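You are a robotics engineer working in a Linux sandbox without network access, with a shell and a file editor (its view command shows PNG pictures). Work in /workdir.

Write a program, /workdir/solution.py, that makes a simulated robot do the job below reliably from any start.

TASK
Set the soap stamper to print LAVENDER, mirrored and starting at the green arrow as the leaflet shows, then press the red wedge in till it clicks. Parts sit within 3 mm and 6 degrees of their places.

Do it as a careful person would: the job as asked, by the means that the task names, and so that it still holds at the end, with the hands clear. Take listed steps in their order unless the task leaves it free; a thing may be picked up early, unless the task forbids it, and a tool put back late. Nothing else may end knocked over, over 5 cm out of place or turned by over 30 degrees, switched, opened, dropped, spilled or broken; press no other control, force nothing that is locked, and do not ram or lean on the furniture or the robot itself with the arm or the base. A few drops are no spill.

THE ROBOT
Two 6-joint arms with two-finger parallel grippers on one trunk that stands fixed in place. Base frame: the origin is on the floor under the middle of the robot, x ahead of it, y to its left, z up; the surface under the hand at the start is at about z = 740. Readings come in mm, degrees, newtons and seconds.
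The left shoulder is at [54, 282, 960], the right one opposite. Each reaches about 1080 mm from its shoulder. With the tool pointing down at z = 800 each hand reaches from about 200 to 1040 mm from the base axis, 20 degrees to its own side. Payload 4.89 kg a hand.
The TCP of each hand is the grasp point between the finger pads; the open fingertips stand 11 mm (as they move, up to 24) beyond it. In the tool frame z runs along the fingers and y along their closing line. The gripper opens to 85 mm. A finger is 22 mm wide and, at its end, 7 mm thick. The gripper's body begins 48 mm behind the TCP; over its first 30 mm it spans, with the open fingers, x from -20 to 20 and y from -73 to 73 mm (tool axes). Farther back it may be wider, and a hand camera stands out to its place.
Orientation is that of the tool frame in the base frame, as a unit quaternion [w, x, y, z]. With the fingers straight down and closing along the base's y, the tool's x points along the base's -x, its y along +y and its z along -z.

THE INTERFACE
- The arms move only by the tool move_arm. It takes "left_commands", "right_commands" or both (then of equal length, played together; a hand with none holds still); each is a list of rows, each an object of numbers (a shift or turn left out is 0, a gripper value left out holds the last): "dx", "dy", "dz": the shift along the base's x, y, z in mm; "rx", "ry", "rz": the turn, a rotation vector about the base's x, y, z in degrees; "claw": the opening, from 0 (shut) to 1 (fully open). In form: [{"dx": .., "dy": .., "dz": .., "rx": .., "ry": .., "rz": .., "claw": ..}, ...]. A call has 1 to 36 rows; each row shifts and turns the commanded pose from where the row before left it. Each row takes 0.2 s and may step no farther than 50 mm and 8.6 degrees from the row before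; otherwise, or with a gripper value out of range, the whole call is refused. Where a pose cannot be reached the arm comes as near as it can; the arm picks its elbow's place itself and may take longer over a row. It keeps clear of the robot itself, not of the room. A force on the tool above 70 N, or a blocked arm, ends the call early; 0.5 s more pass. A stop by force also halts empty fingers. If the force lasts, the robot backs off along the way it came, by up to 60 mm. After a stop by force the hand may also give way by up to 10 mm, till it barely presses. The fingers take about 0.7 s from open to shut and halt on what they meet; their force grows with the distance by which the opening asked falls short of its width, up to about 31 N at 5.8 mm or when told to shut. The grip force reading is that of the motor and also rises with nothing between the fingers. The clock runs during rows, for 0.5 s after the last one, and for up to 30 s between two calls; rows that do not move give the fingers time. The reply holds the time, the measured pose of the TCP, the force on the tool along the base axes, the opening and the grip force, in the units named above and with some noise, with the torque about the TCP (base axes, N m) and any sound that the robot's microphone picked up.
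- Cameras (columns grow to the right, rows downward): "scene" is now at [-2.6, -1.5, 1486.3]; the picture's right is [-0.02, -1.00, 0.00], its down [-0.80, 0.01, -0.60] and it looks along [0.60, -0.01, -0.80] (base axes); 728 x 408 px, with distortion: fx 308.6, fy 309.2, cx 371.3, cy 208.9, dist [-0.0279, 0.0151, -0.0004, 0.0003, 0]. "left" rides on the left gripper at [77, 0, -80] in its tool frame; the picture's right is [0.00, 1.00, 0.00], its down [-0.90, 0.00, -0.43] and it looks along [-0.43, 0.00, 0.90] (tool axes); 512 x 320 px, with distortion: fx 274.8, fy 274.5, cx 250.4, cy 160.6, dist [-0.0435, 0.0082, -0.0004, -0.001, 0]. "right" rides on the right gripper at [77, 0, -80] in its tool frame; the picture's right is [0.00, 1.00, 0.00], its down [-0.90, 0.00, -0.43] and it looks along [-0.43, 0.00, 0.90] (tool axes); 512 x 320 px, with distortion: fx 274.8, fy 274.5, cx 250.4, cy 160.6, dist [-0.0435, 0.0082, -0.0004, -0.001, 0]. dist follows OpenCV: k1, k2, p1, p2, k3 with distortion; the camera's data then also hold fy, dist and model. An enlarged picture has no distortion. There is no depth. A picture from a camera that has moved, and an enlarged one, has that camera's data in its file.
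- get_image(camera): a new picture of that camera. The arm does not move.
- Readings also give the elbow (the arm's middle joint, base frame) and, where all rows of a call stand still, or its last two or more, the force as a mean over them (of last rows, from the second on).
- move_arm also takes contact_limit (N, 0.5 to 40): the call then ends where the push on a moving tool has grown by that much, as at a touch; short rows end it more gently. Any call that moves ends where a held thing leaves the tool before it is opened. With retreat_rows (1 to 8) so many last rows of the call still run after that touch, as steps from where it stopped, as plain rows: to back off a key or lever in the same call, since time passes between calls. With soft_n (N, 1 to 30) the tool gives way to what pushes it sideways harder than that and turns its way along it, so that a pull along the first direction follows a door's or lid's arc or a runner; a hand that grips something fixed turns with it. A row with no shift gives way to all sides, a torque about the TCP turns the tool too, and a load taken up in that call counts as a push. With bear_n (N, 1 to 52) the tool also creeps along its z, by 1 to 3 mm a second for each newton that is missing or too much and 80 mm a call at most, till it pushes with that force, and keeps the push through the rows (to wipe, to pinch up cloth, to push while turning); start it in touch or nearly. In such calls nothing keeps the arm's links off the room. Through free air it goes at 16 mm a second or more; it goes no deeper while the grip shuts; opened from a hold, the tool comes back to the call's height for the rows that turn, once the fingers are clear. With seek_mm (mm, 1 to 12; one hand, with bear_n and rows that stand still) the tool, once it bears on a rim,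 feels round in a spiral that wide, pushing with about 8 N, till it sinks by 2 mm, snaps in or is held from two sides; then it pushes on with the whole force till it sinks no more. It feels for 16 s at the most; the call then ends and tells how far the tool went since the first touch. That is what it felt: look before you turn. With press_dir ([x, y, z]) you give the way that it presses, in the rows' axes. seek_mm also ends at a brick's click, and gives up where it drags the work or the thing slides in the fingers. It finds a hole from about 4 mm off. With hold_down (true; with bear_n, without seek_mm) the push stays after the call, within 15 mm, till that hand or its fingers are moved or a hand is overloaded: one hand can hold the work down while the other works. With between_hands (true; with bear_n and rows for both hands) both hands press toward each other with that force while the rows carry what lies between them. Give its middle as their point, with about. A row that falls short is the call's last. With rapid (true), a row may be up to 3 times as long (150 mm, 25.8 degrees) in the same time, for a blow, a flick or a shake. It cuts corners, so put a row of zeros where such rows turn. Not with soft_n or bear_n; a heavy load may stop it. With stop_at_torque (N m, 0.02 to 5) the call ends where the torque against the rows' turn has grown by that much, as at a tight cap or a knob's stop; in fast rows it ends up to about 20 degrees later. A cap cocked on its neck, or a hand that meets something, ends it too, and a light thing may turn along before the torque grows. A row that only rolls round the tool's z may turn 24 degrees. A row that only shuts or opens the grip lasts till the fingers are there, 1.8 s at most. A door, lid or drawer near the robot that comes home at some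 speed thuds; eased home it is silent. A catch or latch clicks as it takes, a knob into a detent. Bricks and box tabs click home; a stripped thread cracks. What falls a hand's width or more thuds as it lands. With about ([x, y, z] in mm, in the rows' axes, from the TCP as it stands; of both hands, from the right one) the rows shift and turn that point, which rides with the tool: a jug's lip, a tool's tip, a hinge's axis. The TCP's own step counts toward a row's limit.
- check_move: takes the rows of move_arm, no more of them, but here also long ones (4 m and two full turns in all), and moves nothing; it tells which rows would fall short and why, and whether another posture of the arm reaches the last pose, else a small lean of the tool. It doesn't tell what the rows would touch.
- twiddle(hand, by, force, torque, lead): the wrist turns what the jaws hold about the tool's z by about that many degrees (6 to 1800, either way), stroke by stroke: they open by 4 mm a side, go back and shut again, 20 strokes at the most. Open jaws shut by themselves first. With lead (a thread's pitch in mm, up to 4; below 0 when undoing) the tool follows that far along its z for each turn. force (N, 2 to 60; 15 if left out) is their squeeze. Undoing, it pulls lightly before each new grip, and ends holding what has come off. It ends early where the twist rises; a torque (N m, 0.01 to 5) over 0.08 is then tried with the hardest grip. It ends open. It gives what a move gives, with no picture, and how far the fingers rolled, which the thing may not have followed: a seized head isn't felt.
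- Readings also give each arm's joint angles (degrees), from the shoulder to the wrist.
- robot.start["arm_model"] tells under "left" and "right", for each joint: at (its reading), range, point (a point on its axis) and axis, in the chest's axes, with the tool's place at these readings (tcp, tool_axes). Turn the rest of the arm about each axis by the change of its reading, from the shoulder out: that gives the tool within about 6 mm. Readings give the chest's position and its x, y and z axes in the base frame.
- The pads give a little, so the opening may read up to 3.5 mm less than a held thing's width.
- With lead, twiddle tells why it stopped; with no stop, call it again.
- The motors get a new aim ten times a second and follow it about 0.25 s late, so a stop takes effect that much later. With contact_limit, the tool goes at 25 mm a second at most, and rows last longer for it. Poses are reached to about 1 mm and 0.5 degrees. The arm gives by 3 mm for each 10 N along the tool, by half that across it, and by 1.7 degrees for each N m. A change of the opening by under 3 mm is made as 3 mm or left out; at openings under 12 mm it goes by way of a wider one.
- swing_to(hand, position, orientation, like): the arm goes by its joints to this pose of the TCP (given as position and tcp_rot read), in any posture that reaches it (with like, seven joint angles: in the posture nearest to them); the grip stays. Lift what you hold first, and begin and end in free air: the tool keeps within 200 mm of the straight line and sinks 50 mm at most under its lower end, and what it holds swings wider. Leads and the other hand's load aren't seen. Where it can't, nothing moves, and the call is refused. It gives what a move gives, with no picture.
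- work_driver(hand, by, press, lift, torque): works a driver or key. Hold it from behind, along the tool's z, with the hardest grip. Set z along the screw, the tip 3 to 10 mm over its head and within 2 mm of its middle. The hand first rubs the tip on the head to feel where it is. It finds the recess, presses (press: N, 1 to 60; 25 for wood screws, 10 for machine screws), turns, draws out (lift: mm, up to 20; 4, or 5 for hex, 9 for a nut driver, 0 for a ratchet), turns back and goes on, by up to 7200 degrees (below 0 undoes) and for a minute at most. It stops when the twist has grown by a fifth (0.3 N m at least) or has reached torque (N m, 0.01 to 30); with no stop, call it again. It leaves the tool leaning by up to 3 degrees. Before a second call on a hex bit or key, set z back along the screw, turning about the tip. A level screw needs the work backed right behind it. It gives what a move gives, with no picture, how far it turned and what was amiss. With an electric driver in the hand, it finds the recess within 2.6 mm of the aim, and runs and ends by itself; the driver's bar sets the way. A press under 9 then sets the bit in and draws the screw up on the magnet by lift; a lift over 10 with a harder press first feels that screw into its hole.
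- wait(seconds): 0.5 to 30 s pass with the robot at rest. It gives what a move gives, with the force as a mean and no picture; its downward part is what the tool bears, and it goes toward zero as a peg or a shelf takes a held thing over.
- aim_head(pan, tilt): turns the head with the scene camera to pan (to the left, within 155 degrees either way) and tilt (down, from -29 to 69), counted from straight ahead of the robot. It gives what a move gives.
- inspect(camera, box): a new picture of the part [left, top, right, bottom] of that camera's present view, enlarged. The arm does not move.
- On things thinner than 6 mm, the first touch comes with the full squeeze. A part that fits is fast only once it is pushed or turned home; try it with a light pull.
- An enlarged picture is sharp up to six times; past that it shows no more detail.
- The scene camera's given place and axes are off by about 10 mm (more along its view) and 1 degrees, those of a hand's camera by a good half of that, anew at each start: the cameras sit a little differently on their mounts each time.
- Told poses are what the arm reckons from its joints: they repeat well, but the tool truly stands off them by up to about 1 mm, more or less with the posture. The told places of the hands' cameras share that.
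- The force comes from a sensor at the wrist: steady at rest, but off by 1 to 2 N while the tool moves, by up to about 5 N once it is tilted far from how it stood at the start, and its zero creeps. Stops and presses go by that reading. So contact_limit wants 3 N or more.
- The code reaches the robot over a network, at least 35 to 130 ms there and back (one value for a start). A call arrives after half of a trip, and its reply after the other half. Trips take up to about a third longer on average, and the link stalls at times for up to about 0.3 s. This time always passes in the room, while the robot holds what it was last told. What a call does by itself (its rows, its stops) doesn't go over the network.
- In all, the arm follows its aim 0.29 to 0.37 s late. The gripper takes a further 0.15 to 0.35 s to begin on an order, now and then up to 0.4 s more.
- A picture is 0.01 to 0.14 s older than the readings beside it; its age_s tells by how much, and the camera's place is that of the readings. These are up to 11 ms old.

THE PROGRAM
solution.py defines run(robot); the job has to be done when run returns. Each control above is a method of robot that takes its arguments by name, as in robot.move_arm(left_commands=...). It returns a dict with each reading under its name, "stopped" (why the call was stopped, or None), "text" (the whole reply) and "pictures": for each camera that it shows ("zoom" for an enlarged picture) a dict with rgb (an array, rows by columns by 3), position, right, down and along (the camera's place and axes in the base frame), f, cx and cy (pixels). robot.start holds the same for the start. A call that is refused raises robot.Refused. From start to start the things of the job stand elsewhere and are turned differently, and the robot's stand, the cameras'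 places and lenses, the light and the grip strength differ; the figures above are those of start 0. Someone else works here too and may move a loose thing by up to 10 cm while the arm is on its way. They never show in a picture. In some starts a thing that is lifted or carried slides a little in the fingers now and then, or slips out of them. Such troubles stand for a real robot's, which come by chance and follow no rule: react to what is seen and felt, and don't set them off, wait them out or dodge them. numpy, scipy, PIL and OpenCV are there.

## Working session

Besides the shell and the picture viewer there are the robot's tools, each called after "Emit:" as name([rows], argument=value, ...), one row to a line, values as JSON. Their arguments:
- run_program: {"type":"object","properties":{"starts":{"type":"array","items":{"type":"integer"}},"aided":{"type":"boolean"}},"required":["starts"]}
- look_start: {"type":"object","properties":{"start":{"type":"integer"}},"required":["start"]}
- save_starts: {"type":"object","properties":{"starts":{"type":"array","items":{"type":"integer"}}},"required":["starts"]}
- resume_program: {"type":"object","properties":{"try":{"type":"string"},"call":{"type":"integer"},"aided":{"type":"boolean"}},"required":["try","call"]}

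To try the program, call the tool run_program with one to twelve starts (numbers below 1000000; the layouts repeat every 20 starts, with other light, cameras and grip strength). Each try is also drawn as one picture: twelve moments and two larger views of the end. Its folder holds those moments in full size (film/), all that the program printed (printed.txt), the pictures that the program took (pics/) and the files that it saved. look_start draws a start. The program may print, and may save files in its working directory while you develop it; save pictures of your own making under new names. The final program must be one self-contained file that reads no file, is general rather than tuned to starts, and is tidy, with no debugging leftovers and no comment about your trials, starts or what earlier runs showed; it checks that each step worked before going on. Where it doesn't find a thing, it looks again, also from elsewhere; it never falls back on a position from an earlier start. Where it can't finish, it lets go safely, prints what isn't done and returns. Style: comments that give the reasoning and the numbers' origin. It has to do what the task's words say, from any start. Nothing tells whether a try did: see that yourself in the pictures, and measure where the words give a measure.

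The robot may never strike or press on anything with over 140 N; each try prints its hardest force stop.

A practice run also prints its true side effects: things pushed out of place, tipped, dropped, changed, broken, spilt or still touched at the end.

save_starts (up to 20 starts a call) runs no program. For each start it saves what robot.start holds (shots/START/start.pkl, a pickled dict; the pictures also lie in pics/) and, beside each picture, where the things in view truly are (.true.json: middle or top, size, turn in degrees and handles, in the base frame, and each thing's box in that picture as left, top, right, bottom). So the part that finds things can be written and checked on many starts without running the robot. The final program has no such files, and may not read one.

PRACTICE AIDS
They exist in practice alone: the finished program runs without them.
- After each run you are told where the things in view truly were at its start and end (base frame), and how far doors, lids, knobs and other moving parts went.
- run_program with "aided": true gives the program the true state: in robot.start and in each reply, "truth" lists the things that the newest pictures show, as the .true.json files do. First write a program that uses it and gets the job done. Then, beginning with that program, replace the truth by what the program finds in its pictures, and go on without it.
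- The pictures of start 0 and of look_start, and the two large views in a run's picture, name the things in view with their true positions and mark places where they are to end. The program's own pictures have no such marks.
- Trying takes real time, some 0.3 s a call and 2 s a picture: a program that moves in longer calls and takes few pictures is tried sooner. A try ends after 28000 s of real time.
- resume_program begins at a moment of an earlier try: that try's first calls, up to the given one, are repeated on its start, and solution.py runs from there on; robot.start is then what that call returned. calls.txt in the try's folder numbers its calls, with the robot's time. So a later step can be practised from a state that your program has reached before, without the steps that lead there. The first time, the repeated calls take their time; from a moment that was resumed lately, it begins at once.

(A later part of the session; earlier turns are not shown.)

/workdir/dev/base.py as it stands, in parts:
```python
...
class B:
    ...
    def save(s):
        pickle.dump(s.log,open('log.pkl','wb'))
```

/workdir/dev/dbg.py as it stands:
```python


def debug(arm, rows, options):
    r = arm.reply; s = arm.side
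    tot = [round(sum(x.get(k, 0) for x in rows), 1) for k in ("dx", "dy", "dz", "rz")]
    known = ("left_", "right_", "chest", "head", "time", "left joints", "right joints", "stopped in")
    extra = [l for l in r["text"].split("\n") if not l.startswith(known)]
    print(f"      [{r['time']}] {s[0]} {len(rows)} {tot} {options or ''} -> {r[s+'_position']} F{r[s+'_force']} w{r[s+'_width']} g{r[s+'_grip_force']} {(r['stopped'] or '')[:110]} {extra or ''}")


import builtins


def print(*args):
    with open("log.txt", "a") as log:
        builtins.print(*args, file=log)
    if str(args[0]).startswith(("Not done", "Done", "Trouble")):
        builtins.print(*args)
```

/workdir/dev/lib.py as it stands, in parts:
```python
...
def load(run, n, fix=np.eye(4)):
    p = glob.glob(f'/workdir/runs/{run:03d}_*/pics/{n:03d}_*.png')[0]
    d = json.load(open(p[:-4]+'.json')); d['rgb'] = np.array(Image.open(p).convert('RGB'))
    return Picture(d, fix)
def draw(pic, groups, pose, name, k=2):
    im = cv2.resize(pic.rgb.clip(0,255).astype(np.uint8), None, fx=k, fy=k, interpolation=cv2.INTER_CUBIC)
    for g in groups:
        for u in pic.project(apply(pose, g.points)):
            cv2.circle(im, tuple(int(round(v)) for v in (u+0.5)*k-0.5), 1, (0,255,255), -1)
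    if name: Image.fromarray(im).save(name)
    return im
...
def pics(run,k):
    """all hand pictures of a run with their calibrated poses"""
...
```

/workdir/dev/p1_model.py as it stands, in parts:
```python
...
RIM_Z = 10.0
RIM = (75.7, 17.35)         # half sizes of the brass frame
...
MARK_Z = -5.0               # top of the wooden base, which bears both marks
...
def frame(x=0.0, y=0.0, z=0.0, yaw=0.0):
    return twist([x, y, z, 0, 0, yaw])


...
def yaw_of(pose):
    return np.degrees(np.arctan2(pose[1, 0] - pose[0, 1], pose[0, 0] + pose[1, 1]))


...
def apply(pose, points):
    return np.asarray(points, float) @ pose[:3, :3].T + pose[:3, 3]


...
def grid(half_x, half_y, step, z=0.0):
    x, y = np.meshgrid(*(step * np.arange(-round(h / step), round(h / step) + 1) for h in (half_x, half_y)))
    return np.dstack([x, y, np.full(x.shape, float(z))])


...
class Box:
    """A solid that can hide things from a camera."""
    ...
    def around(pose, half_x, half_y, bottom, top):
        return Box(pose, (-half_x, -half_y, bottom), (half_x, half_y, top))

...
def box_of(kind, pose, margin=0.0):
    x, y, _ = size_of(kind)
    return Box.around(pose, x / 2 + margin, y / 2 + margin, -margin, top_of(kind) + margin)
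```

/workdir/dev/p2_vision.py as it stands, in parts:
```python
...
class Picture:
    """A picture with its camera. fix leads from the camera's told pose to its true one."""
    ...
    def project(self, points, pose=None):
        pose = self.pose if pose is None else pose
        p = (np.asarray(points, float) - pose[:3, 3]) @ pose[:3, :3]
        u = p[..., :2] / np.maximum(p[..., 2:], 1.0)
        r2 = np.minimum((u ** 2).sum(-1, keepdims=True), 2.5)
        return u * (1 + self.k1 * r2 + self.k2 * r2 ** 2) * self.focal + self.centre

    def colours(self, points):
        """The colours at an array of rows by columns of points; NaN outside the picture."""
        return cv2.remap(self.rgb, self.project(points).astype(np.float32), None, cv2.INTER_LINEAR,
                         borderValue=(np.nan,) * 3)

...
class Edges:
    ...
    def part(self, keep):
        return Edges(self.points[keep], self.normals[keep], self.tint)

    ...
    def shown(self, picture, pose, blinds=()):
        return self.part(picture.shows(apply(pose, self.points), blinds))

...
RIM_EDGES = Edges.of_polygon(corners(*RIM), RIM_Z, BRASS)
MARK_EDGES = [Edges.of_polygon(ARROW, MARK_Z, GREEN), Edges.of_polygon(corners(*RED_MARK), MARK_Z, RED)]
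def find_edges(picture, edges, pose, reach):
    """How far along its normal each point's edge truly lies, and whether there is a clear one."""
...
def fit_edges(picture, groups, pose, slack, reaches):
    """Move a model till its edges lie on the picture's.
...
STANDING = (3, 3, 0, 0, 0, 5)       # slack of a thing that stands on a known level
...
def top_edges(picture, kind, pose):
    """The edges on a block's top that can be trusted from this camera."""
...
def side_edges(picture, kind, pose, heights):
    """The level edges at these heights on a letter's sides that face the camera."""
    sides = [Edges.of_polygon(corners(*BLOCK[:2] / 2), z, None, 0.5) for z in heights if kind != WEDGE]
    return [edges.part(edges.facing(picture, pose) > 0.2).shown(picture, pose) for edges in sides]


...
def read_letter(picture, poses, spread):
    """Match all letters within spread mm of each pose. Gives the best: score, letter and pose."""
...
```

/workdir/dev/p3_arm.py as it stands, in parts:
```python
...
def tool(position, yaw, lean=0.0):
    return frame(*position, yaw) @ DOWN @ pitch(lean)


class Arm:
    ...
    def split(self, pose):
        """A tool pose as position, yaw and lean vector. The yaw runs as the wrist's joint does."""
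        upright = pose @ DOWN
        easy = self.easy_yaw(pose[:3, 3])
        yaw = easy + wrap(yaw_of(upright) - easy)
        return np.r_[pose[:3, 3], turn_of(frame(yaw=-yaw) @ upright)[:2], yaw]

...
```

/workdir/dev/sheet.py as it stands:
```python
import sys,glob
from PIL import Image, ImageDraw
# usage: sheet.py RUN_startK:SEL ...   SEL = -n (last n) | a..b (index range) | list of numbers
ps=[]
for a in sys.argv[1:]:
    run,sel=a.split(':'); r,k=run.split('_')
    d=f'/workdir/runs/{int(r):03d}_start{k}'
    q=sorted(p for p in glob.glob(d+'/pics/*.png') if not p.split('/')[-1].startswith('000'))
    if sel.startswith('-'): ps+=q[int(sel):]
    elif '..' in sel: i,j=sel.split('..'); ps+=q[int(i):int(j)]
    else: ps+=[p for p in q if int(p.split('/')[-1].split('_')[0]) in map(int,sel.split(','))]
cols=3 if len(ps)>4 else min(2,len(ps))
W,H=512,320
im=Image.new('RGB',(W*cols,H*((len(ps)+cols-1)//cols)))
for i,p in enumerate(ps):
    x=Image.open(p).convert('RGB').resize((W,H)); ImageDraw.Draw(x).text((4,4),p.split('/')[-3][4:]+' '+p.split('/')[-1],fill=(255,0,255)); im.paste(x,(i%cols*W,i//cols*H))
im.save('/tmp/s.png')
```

```bash
cd /workdir; for k in 2 3 4 5 7 8 9 10; do echo "== $k"; grep -E 'camera' runs/014_start$k/log.txt | awk 'NR%2==0{printf "%s %s %s | ", $3,$7,$NF}'; echo; grep -E '   held|flipped' runs/014_start$k/log.txt | sed 's/   held //;s/ tip//;s/ change.*//;s/ flipped//;s/, /,/g' | tr '\n' ' ' | sed 's/ \([A-Za-z]* [TF]\)[a-z]*/\n\1/g' | tail -9; done; for k in 2 3 4 7 9; do tail -9 runs/014_start$k/log.txt | head -7 | grep -v fit_held| cut -c1-170 | tail -4; done
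```

```text
== 2
25 0.14 774.9667753969709 | 30 0.19 774.4941576545833 | 
L True [7.0,0.3,36.4] 0.4 [7.1,0.4,36.3] 0.2 [6.8,0.4,36.4] 0.6
A T [6.5,0.3,35.8] 0.2 [6.7,0.3,35.8] -0.2 [6.6,0.3,35.8] -0.3
V F [-5.6,0.2,36.6] -0.1 [-6.0,0.2,36.8] 0.4 [-6.4,0.2,37.2] 0.3
E T [7.1,0.3,37.0] -0.2 [7.2,0.4,37.0] -0.4 [7.4,0.4,37.0] -0.7
N F [-5.1,0.1,36.3] -0.3 [-5.2,0.1,36.0] 0.4 [-5.3,0.1,36.3] 0.1
D T [6.2,0.3,37.4] 0.2 [6.4,0.4,37.4] -0.2 [6.7,0.4,37.3] -0.6
E T [6.7,0.3,36.7] 0.3 [6.7,0.4,36.7] 0.3 [6.7,0.4,36.7] 0.1
R F [-5.5,0.1,37.1] -0.8 [-5.5,0.1,37.0] -0.5 [-5.7,0.1,37.2] -0.4 == 3
25 0.12 774.6099064839257 | 29 0.08 774.5055284917054 | 
L True [7.3,-0.0,34.9] 0.3 [7.1,0.0,35.3] 0.1 [6.9,0.0,35.5] 0.1
A T [6.9,0.1,36.2] 0.2 [6.9,0.1,36.2] 0.1 [6.8,0.1,36.4] 0.1
V T [6.4,-0.2,37.1] 0.5 [6.0,-0.2,38.5] 2.2 [5.8,-0.2,38.9] 2.1
E T [6.7,0.1,36.8] 0.1 [6.6,0.1,36.9] 0.2 [6.6,0.1,37.0] -0.1 == 4
25 0.12 774.7513781585587 | 29 0.15 775.4563332496006 | 
L False [-5.6,-0.1,35.6] -0.7 [-5.0,-0.1,34.9] -0.8 [-5.1,-0.0,34.2] 0.6
A F [-5.4,-0.2,37.2] -0.2 [-5.4,-0.2,37.5] -0.9 [-5.9,-0.2,37.6] 0.1 == 5
24 0.12 774.6142942695762 | 30 0.20 774.9709139083509 | 
L False [-5.2,0.4,35.6] -0.2 [-4.5,0.5,34.7] 0.2 [-4.7,0.6,34.3] 1.2
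A F [-5.5,0.4,35.8] 0.2 [-5.2,0.4,35.6] 0.0 [-5.6,0.4,35.8] 0.4
V F [-5.3,0.1,35.9] -0.1 [-5.6,0.1,36.1] 0.3 [-5.8,0.1,36.2] 0.4
E F [-5.5,0.5,36.9] -0.6 [-5.7,0.5,36.9] -0.3 [-5.9,0.5,37.1] -0.0
N F [-5.6,0.1,36.1] -0.8 [-7.8,-0.1,37.4] 0.9 [-6.6,0.1,36.5] 0.2
D F [-5.8,0.3,35.5] -0.1 [-5.6,0.4,35.5] -0.5 [-6.0,0.4,35.5] 0.1
E F [-5.7,0.4,37.0] 0.3 [-5.1,0.4,37.2] -1.2 [-6.0,0.4,37.2] 0.5
R F [-5.2,0.0,36.7] -0.7 [-5.2,-0.0,36.8] -0.7 [-5.9,0.0,36.9] 0.4
wedge F [-11.1,-0.2,41.5] 1.2 [-3.9,0.6,35.6] -1.7 [-3.6,0.7,35.5] -2.2 == 7
25 0.11 774.4568758215003 | 30 0.09 774.8622306817593 | 
L True [7.3,-0.1,35.7] 0.3 [7.5,-0.1,35.5] 0.3 [7.4,-0.1,35.5] 0.3
A T [6.8,-0.2,35.7] -0.1 [7.0,-0.2,35.4] 0.1 [6.2,-0.1,36.4] -0.0
V T [6.1,-0.1,38.2] -0.1 [6.1,-0.2,38.0] 0.2 [5.7,-0.1,38.6] -0.1
E T [7.4,-0.2,36.5] -0.3 [7.4,-0.2,36.5] -0.4 [7.1,-0.2,36.5] 0.2
N T [7.1,-0.1,37.4] -0.2 [7.2,-0.1,37.2] -0.3 [7.0,-0.1,37.5] -0.2
D T [7.5,-0.2,36.3] 0.1 [7.8,-0.2,36.1] -0.2 [7.7,-0.2,36.2] -0.2
E T [7.4,-0.1,35.8] -0.4 [7.4,-0.1,35.7] -0.3 [7.2,-0.1,35.8] 0.0
R T [6.7,-0.1,37.0] 0.1 [6.6,-0.2,37.1] 0.0 [6.2,-0.2,37.5] 0.3 == 8
25 0.34 774.3328680978127 | 25 0.16 775.8902883542092 | 
L True [7.6,0.1,36.1] -0.2 [7.4,0.1,36.5] -0.2 [7.2,0.2,36.8] -0.3
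A T [6.8,0.2,37.1] 0.1 [6.2,0.1,39.4] 2.3 [6.1,0.1,39.7] 1.9
V T == 9
25 0.09 774.1766494978774 | 29 0.13 775.3353726189852 | 
L False [-5.6,0.3,36.0] -0.2 [-5.8,0.3,35.9] 0.2 [-5.4,0.3,35.9] -0.4
A F [-5.5,0.3,36.0] 0.2 [-5.1,0.3,35.8] -0.3 [-5.6,0.3,36.2] 0.2
V F [-5.5,-0.2,36.7] -0.1 [-5.6,-0.2,36.8] -0.1 [-5.8,-0.2,36.9] 0.1
E F [-5.5,0.2,36.9] -0.2 [-5.8,0.2,36.9] 0.3 [-5.8,0.2,36.9] 0.3
N F [-6.4,-0.1,36.7] -0.3 [-6.4,-0.1,36.9] -0.7 [-7.1,-0.1,37.4] -0.2
D F [-5.4,0.2,36.2] -0.5 [-5.5,0.2,36.1] -0.4 [-5.6,0.2,36.2] -0.4
E F [-6.0,0.1,36.8] 0.4 [-6.1,0.1,36.8] 0.4 [-6.3,0.1,36.8] 0.7
R F [-5.9,-0.3,37.1] -0.8 [-5.9,-0.2,37.1] -0.7 [-6.3,-0.3,37.3] -0.3
wedge F [-12.2,-0.2,42.5] 2.9 [-1.5,0.7,33.4] -3.7 == 10
25 0.08 774.5403187893615 | 30 0.21 774.9179877115158 | 
L True [7.0,-0.3,36.6] 0.5 [7.3,-0.3,36.3] 0.3       [428.2] r 2 [-0.5, -0.3, -0.2, -0.5]  -> [566.2, -50.0, 827.6] F[0.3, 0.7, -1.2] w20.0 g35.9  
   over [-46.57  -0.34  12.95] -46.88767594312008
      [432.2] r 16 [0.0, 0.0, -16.0, 0.0] {'contact_limit': 6} -> [566.2, -50.8, 814.6] F[-1.3, -0.5, 4.5] w20.0 g36.1  
   seated False [-47.47  -0.26  -0.07]
      [267.6] l 2 [0.7, -0.0, 0.3, 0.1]  -> [566.9, -23.6, 827.3] F[0.2, -0.2, 0.0] w20.0 g29.6  
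   over [13.29 -0.24 13.45] 13.252153404636022
      [271.6] l 16 [0.0, 0.0, -16.0, 0.0] {'contact_limit': 6} -> [566.8, -24.1, 813.5] F[-0.4, -0.1, 4.2] w20.0 g30.2  
   seated False [12.99 -0.02 -0.34]
      [165.0] l 2 [-0.4, -0.4, -0.4, -0.1]  -> [597.9, -142.9, 827.2] F[0.0, -0.5, -0.7] w20.0 g43.1  
   over [43.74 -0.2  13.45] 42.93777309958493
      [168.9] l 16 [0.0, 0.0, -16.0, 0.0] {'contact_limit': 6} -> [598.4, -142.4, 814.5] F[0.4, 0.5, 5.3] w20.0 g42.2  
   seated False [43.35  0.52  0.76]
      [390.1] r 2 [-0.1, 0.3, 0.4, -0.3]  -> [615.9, -21.6, 826.4] F[0.2, -0.6, 0.0] w19.9 g32.6  
   over [-47.09   0.54  13.32] -46.89086221583575
      [394.1] r 16 [0.0, 0.0, -16.0, 0.0] {'contact_limit': 6} -> [615.7, -20.8, 812.6] F[-0.6, -1.0, 5.2] w19.9 g32.9  
   seated False [-47.14  -0.36  -0.48]
   held [-1.5, 0.7, 33.4] tip -3.7 change 14.2
   stamper moved [ 0.24 -0.18 -0.22] 0.04
      [409.6] r 2 [-17.6, 0.9, -10.7, -0.1]  -> [552.2, -95.9, 845.1] F[0.9, -0.9, -0.3] w20.0 g37.8  
      [411.0] r 8 [0.0, 0.0, -23.4, 0.0] {'contact_limit': 5} -> [551.8, -95.8, 838.5] F[0.2, -1.1, 1.0] w20.0 g38.8 stopped in row 4 (right hand): the force on the tool 
```

```bash
cd /workdir && python3 dev/sheet.py 14_8:-2 14_10:-1 14_9:-4
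```

```text
(no output)
```

View /tmp/s.png

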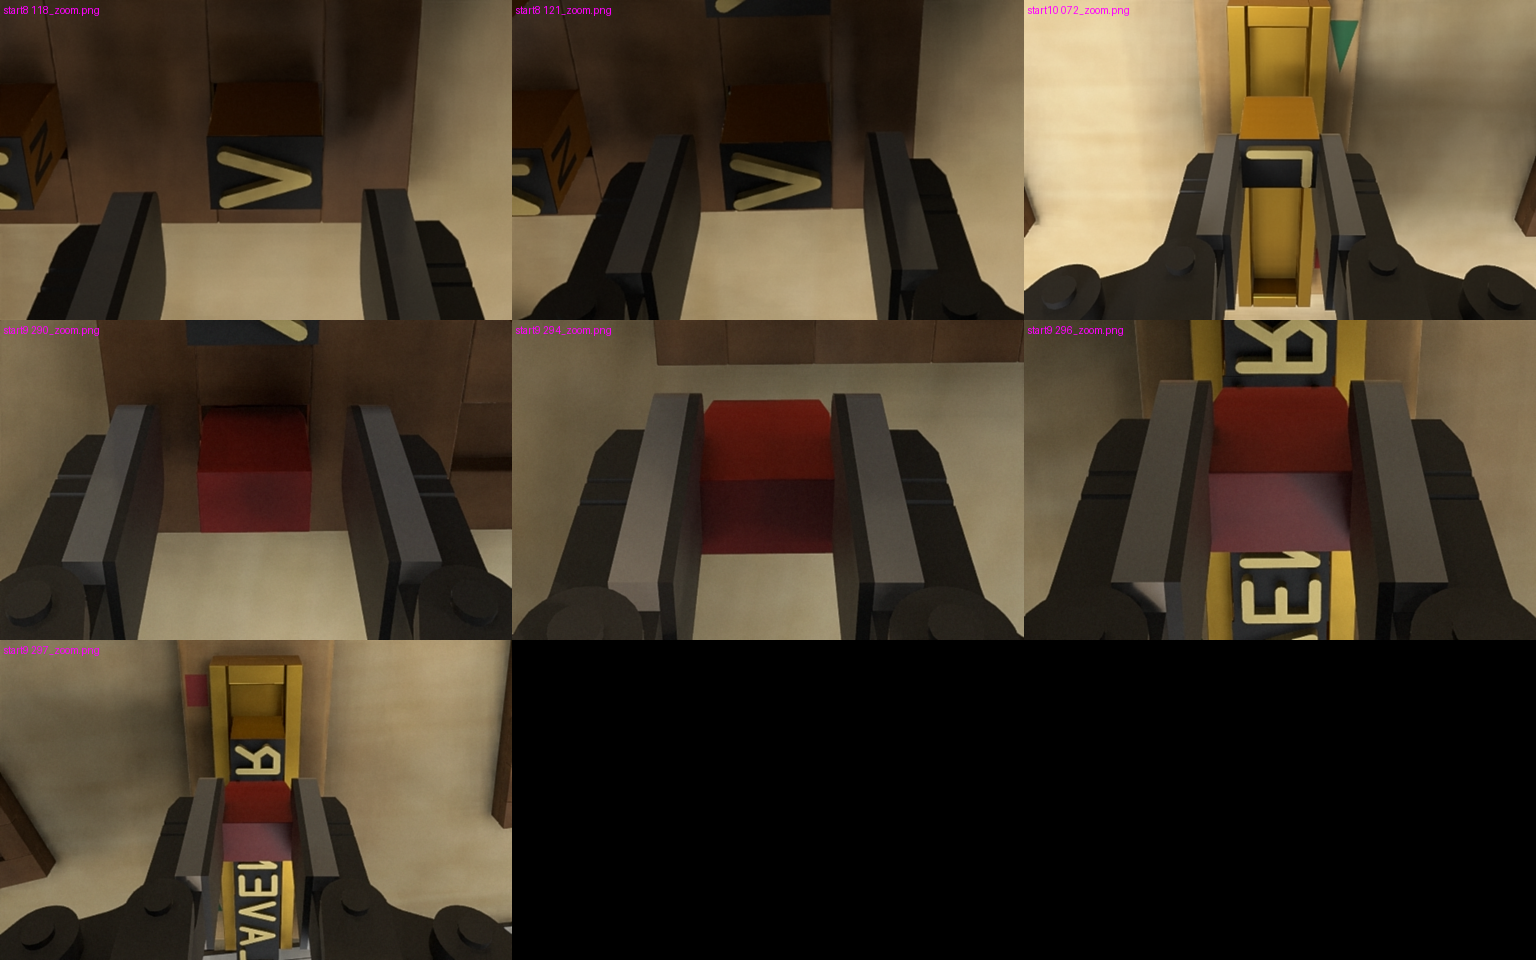

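```bash
cd /workdir && cat > dev/t10.py <<'EOF'
exec(open('/workdir/dev/lib.py').read())
P=pics(14,8)
for n in (118,121):
    p=P[n]; pose=frame(541,-162,p.table+8,-86)
    s,l,pose=read_letter(p,[pose@frame(yaw=a) for a in (-6,0,6)],6); print(n,s,l,pose[:3,3])
    for gr in (top_edges(p,'V',pose),top_edges(p,'V',pose)+side_edges(p,'V',pose,[24])):
        q,sup=fit_edges(p,gr,pose,STANDING,(2,1.5,.8,.6)); print(sup,q[:3,3],yaw_of(q),[len(g.points) for g in gr])
P=pics(14,10); p=P[72]
print(open('runs/014_start10/log.txt').read().split('stamper at')[1][:50])
pose=frame(553,-1,p.table+36,179)
held=p.tool@inv(tool((-7,0,37),180)); p.blinds.append(box_of('L',held,2))
brass = Box.around(pose, RIM[0] + 0.5, RIM[1] + 0.5, MARK_Z, RIM_Z)
groups=[RIM_EDGES.shown(p,pose)]+[e.shown(p,pose,[brass]) for e in MARK_EDGES]
q,s=fit_edges(p,groups,pose,(3,3,0,0,0,3),(3.5,2)); print(s,q[:3,3])
q,s=fit_edges(p,groups,q,(3,3,.5,0,0,3),(1.2,.7)); print(s,q[:3,3])
for g in groups:
    if len(g.points):
        sh,cl=find_edges(p,g,q,1.0); print(len(sh),cl.mean(),np.mean(cl&(abs(sh)<.5)))
sh,cl=find_edges(p,groups[0],q,1.0)
im=draw(p,[groups[0].part(cl&(abs(sh)<.5))]+groups[1:],q,None)
for u in p.project(apply(q,groups[0].part(~(cl&(abs(sh)<.5))).points)): cv2.circle(im,tuple(int(round(v)) for v in u*2+.5),1,(255,0,255),-1)
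Image.fromarray(im).save('/tmp/a.png')
# wedge side profile
for run,k,n in ((14,9,294),(14,9,296)):
    p=pics(run,k)[n]; q=p.tool@inv(tool((-6.5,0,37),0))
    z=np.arange(-6,50,0.05)
    pts = np.stack([np.c_[np.full(len(z),-7.0), np.full(len(z),y), z] for y in np.arange(-4,4,0.3)])
    c = p.colours(apply(q,pts)).mean(0)
    d = np.r_[np.zeros(4),norm(c[8:]-c[:-8],axis=1),np.zeros(4)]
    print('   ',[(float(round(z[i],2)),int(d[i])) for i in range(1,len(z)-1) if d[i]>4 and d[i]==d[max(0,i-8):i+9].max()], apply(inv(q),p.eye))
EOF
python3 dev/t10.py; grep -A3 'wedge flipped' runs/014_start9/log.txt | head -1;  grep 'at grip' runs/014_start9/log.txt | tail -1
```

```text
118 0.9442468881607056 V [ 540.54 -162.53  747.93]
1.0 [ 540.52 -162.44  747.93] -86.05196133714732 [47]
1.0 [ 540.54 -162.44  747.93] -86.36372147356764 [47, 40]
121 0.6110566258430481 V [ 540.57 -163.03  747.93]
1.0 [ 540.57 -162.62  747.93] -86.08880696275311 [45]
1.0 [ 540.55 -162.66  747.93] -85.81576101328984 [45, 40]
 [560.   -2.1 776.5] turned by 178.7
L flipped Tru
0.808 [551.91  -2.14 776.52]
0.928 [552.3   -2.04 775.87]
197 0.9543147208121827 0.8984771573604061
53 1.0 1.0
    [(3.1, 52), (22.6, 15), (36.4, 120)] [-77.93   0.32 107.02]
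    [(-5.8, 8), (-4.1, 84), (-0.65, 110), (2.95, 30), (22.85, 35), (36.65, 16), (37.45, 136), (38.9, 197), (40.8, 37), (41.75, 31), (43.85, 5), (44.35, 5), (45.3, 121), (46.45, 204)] [-77.93   0.32 107.02]
wedge flipped False
   at grip [-0.11 -0.19 -0.4 ]
```

View /tmp/a.png

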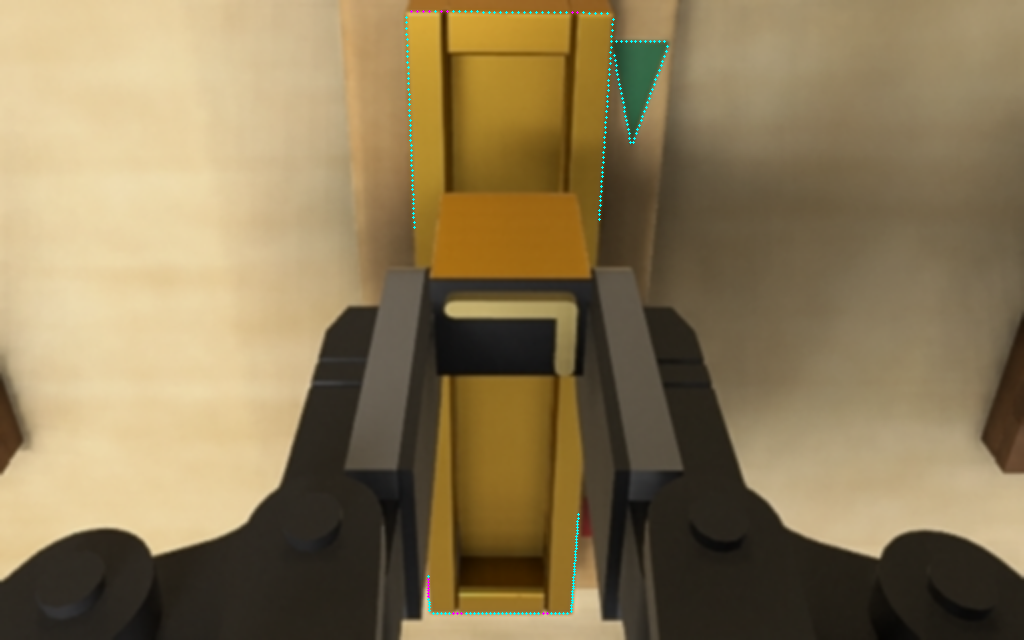

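```bash
cd /workdir && grep -oh "heard[^']*" runs/01*/log.txt runs/011*/printed.txt | sort | uniq -c; python3 - <<'EOF'
exec(open('/workdir/dev/lib.py').read())
ims=[]
for k in range(20):
    st=pickle.load(open(f'shots/{k}/start.pkl','rb'))
    pic=Picture(st['pictures']['scene'])
    pl=apply(frame(500,0,740,90),grid(750,400,5))[:, ::-1][::-1][::-1]
    im=np.nan_to_num(pic.colours(pl)).clip(0,255).astype(np.uint8).copy()
    for x in (300,400): 
        r=np.abs(pl[:,0,0]-x).argmin(); im[r,::6]=(255,0,255)
    for y in (-400,0,400):
        c=np.abs(pl[0,:,1]-y).argmin(); im[::6,c]=(255,0,255)
    ims.append(im)
Image.fromarray(np.vstack([np.hstack(ims[i:i+5]) for i in range(0,20,5)])).save('/tmp/a.png')
EOF
```

```text
      2 heard: snap
```

View /tmp/a.png

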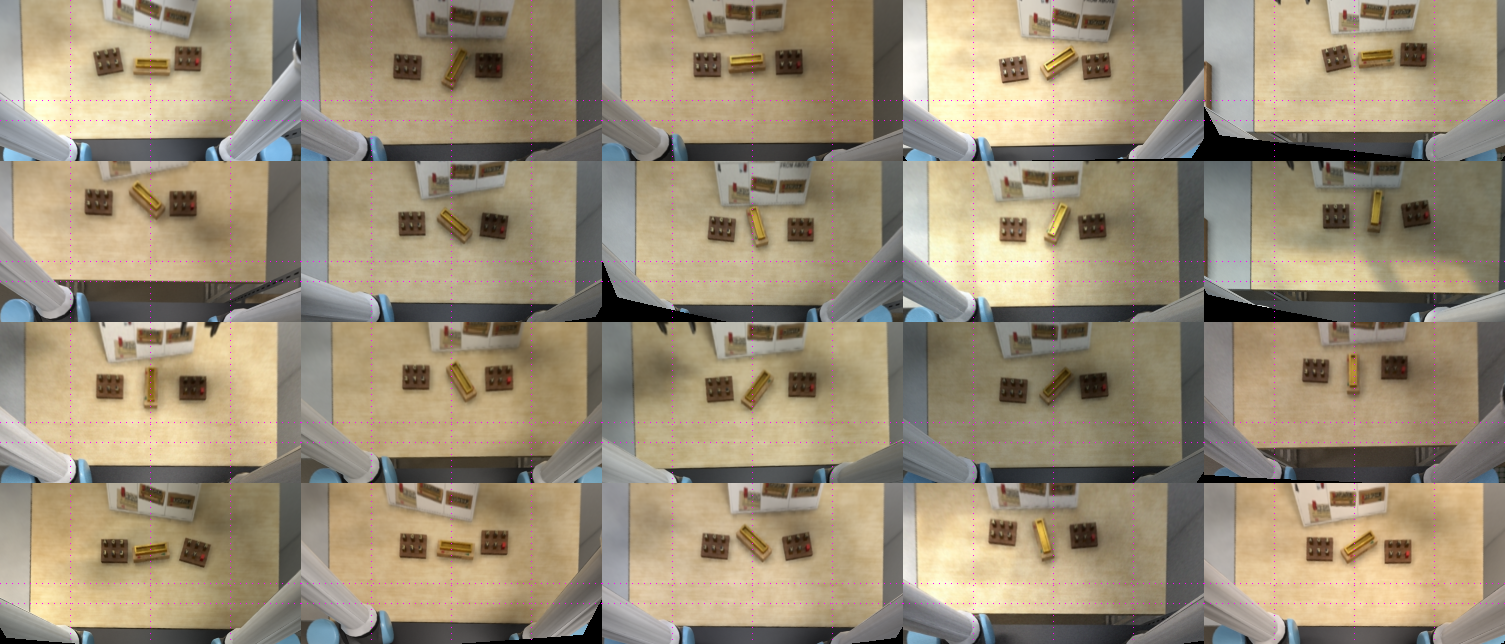

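```bash
cd /workdir && wc -l dev/*.py && cat dev/build.sh && cat dev/p1_model.py
```

```text
   26 dev/base.py
   39 dev/cal1.py
   21 dev/cal2.py
   24 dev/cal3.py
   12 dev/cal4.py
   18 dev/dbg.py
   39 dev/lib.py
  155 dev/p1_model.py
  340 dev/p2_vision.py
  191 dev/p3_arm.py
  296 dev/p4_job.py
   17 dev/sheet.py
   21 dev/t1.py
   30 dev/t10.py
   36 dev/t2.py
   21 dev/t3.py
   19 dev/t4.py
   18 dev/t5.py
    8 dev/t6.py
   23 dev/t7.py
    7 dev/t8.py
    5 dev/t9.py
  149 dev/vis.py
 1515 total
cd /workdir; cat dev/p1_model.py dev/p2_vision.py dev/p3_arm.py dev/p4_job.py dev/dbg.py > solution.py; python3 -c "import solution"
"""Set the soap stamper to print LAVENDER and lock the line with the red wedge.

The head camera finds the stamper and the two type cases. Each hand then calibrates its
own camera on the letters of its case and reads them. Block by block, a hand grips the
block, measures how it sits in the fingers, lowers it into the channel, slides it up to
its neighbour and checks the line from above. The wedge goes last and is pressed home.

Lengths are in mm, angles in degrees, forces in N. A pose is a 4 x 4 matrix in the base frame.
"""
import itertools

import cv2
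import numpy as np
from numpy.linalg import inv, norm
from scipy.optimize import least_squares
from scipy.spatial.transform import Rotation

# ------------------------------------------------------------------ the parts

WORD = "LAVENDER"
WEDGE = "wedge"
TABLE_Z = 740.0             # from the robot's data; each hand refines it when it calibrates

# Sizes of the parts, measured in close-ups from calibrated hand cameras.
# A block's frame lies in the middle of its foot: x along the line, y toward the letter's head.
BLOCK = np.array([15.0, 20.0, 24.4])
WEDGE_SIZE = np.array([14.0, 20.0, 23.0])
GLYPH_Z = 26.4              # the letter stands 2 mm proud of the block's dark face
BRASS_SIDE = (2.4, 24.0)    # a block's upright side, between its tapered foot and its dark face
POCKET_Z = 8.0              # floor of a type case's pocket, over the table
# The stamper's frame lies in the middle of the channel's floor, turned like the blocks in it.
# As on the leaflet, the line starts at +x, and the arrow lies on the side of the letters' feet.
FLOOR_Z = 36.0              # floor of the channel, over the table
RIM_Z = 10.0
RIM = (75.7, 17.35)         # half sizes of the brass frame
CHANNEL = (67.7, 10.4)      # half sizes of the room inside it
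MARK_Z = -5.0               # top of the wooden base, which bears both marks
ARROW = [(43.8, -25.0), (65.8, -30.5), (65.8, -19.5)]
RED_MARK = (7.0, 4.5, -60.4, -25.0)     # half sizes and middle

# Centre lines of the mirrored letters' round-ended strokes. F, P and Y aren't in the word,
# but have to be known so that they aren't taken for E, R and V.
GX, GY, STROKE_RADIUS = 4.6, 6.9, 1.2
STROKES = {
    "A": [[(-GX, -GY), (0, GY), (GX, -GY)], [(-3.2, -2.76), (3.2, -2.76)]],
    "D": [[(GX, GY), (-0.45, GY), (-GX, 3.1), (-GX, -3.1), (-0.45, -GY), (GX, -GY), (GX, GY)]],
    "E": [[(-GX, GY), (GX, GY), (GX, -GY), (-GX, -GY)], [(GX, 0), (-2.76, 0)]],
    "F": [[(-GX, GY), (GX, GY), (GX, -GY)], [(GX, 0), (-2.76, 0)]],
    "L": [[(GX, GY), (GX, -GY), (-GX, -GY)]],
    "N": [[(GX, -GY), (GX, GY), (-GX, -GY), (-GX, GY)]],
    "P": [[(GX, -GY), (GX, GY), (-1.85, GY), (-GX, 3.1), (-1.85, -0.7), (GX, -0.7)]],
    "R": [[(GX, -GY), (GX, GY), (-1.85, GY), (-GX, 3.2), (-1.85, -0.5), (GX, -0.5)],
          [(0, -0.5), (-GX, -GY)]],
    "V": [[(-GX, GY), (0, -GY), (GX, GY)]],
    "Y": [[(-GX, GY), (0, -0.28), (GX, GY)], [(0, -0.28), (0, -GY)]],
}

# Weights of red, green and blue under which a surface stands out from what lies round it.
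CREAM, BRASS, RED, GREEN, LIGHT = (0, 1, 0), (0.5, 0.5, -1), (1, -1, 0), (-1, 0.7, 0), (1, 1, 1)


def size_of(kind):
    return WEDGE_SIZE if kind == WEDGE else BLOCK


def top_of(kind):
    return WEDGE_SIZE[2] if kind == WEDGE else GLYPH_Z


def slot_x(index):
    """Middle of a letter in a line that is packed tight against the arrow's end."""
    return CHANNEL[0] - BLOCK[0] * (index + 0.5)


class Trouble(Exception):
    """A step didn't work out; the text says what was seen or felt."""


# ------------------------------------------------------------------ geometry

def twist(v):
    """The pose for a shift v[:3] and a rotation vector v[3:]."""
    pose = np.eye(4)
    pose[:3, :3] = Rotation.from_rotvec(np.array(v[3:6], float), degrees=True).as_matrix()
    pose[:3, 3] = v[:3]
    return pose


def frame(x=0.0, y=0.0, z=0.0, yaw=0.0):
    return twist([x, y, z, 0, 0, yaw])


def pitch(angle):
    return twist([0, 0, 0, 0, angle, 0])


def turn_of(pose):
    return Rotation.from_matrix(pose[:3, :3]).as_rotvec(degrees=True)


def yaw_of(pose):
    return np.degrees(np.arctan2(pose[1, 0] - pose[0, 1], pose[0, 0] + pose[1, 1]))


def wrap(angle):
    return (angle + 180) % 360 - 180


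def apply(pose, points):
    return np.asarray(points, float) @ pose[:3, :3].T + pose[:3, 3]


def at_height(pose, z):
    pose = pose.copy()
    pose[2, 3] = z
    return pose


def grid(half_x, half_y, step, z=0.0):
    x, y = np.meshgrid(*(step * np.arange(-round(h / step), round(h / step) + 1) for h in (half_x, half_y)))
    return np.dstack([x, y, np.full(x.shape, float(z))])


def corners(half_x, half_y, x=0.0, y=0.0):
    """A rectangle, anticlockwise."""
    return [(x + i * half_x, y + j * half_y) for i, j in ((-1, -1), (1, -1), (1, 1), (-1, 1))]


class Box:
    """A solid that can hide things from a camera."""

    def __init__(self, pose, low, high):
        self.pose, self.low, self.high = pose, np.array(low, float), np.array(high, float)

    @staticmethod
    def around(pose, half_x, half_y, bottom, top):
        return Box(pose, (-half_x, -half_y, bottom), (half_x, half_y, top))

    def corners(self):
        return apply(self.pose, [(x, y, z) for x in (self.low[0], self.high[0])
                                 for y in (self.low[1], self.high[1]) for z in (self.low[2], self.high[2])])

    def hides(self, eye, points):
        eye = apply(inv(self.pose), eye)
        way = apply(inv(self.pose), points) - eye + 1e-9
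        a, b = (self.low - eye) / way, (self.high - eye) / way
        enters, leaves = np.minimum(a, b).max(-1), np.maximum(a, b).min(-1)
        return (enters < leaves) & (enters < 1) & (leaves > 0)


def box_of(kind, pose, margin=0.0):
    x, y, _ = size_of(kind)
    return Box.around(pose, x / 2 + margin, y / 2 + margin, -margin, top_of(kind) + margin)
```

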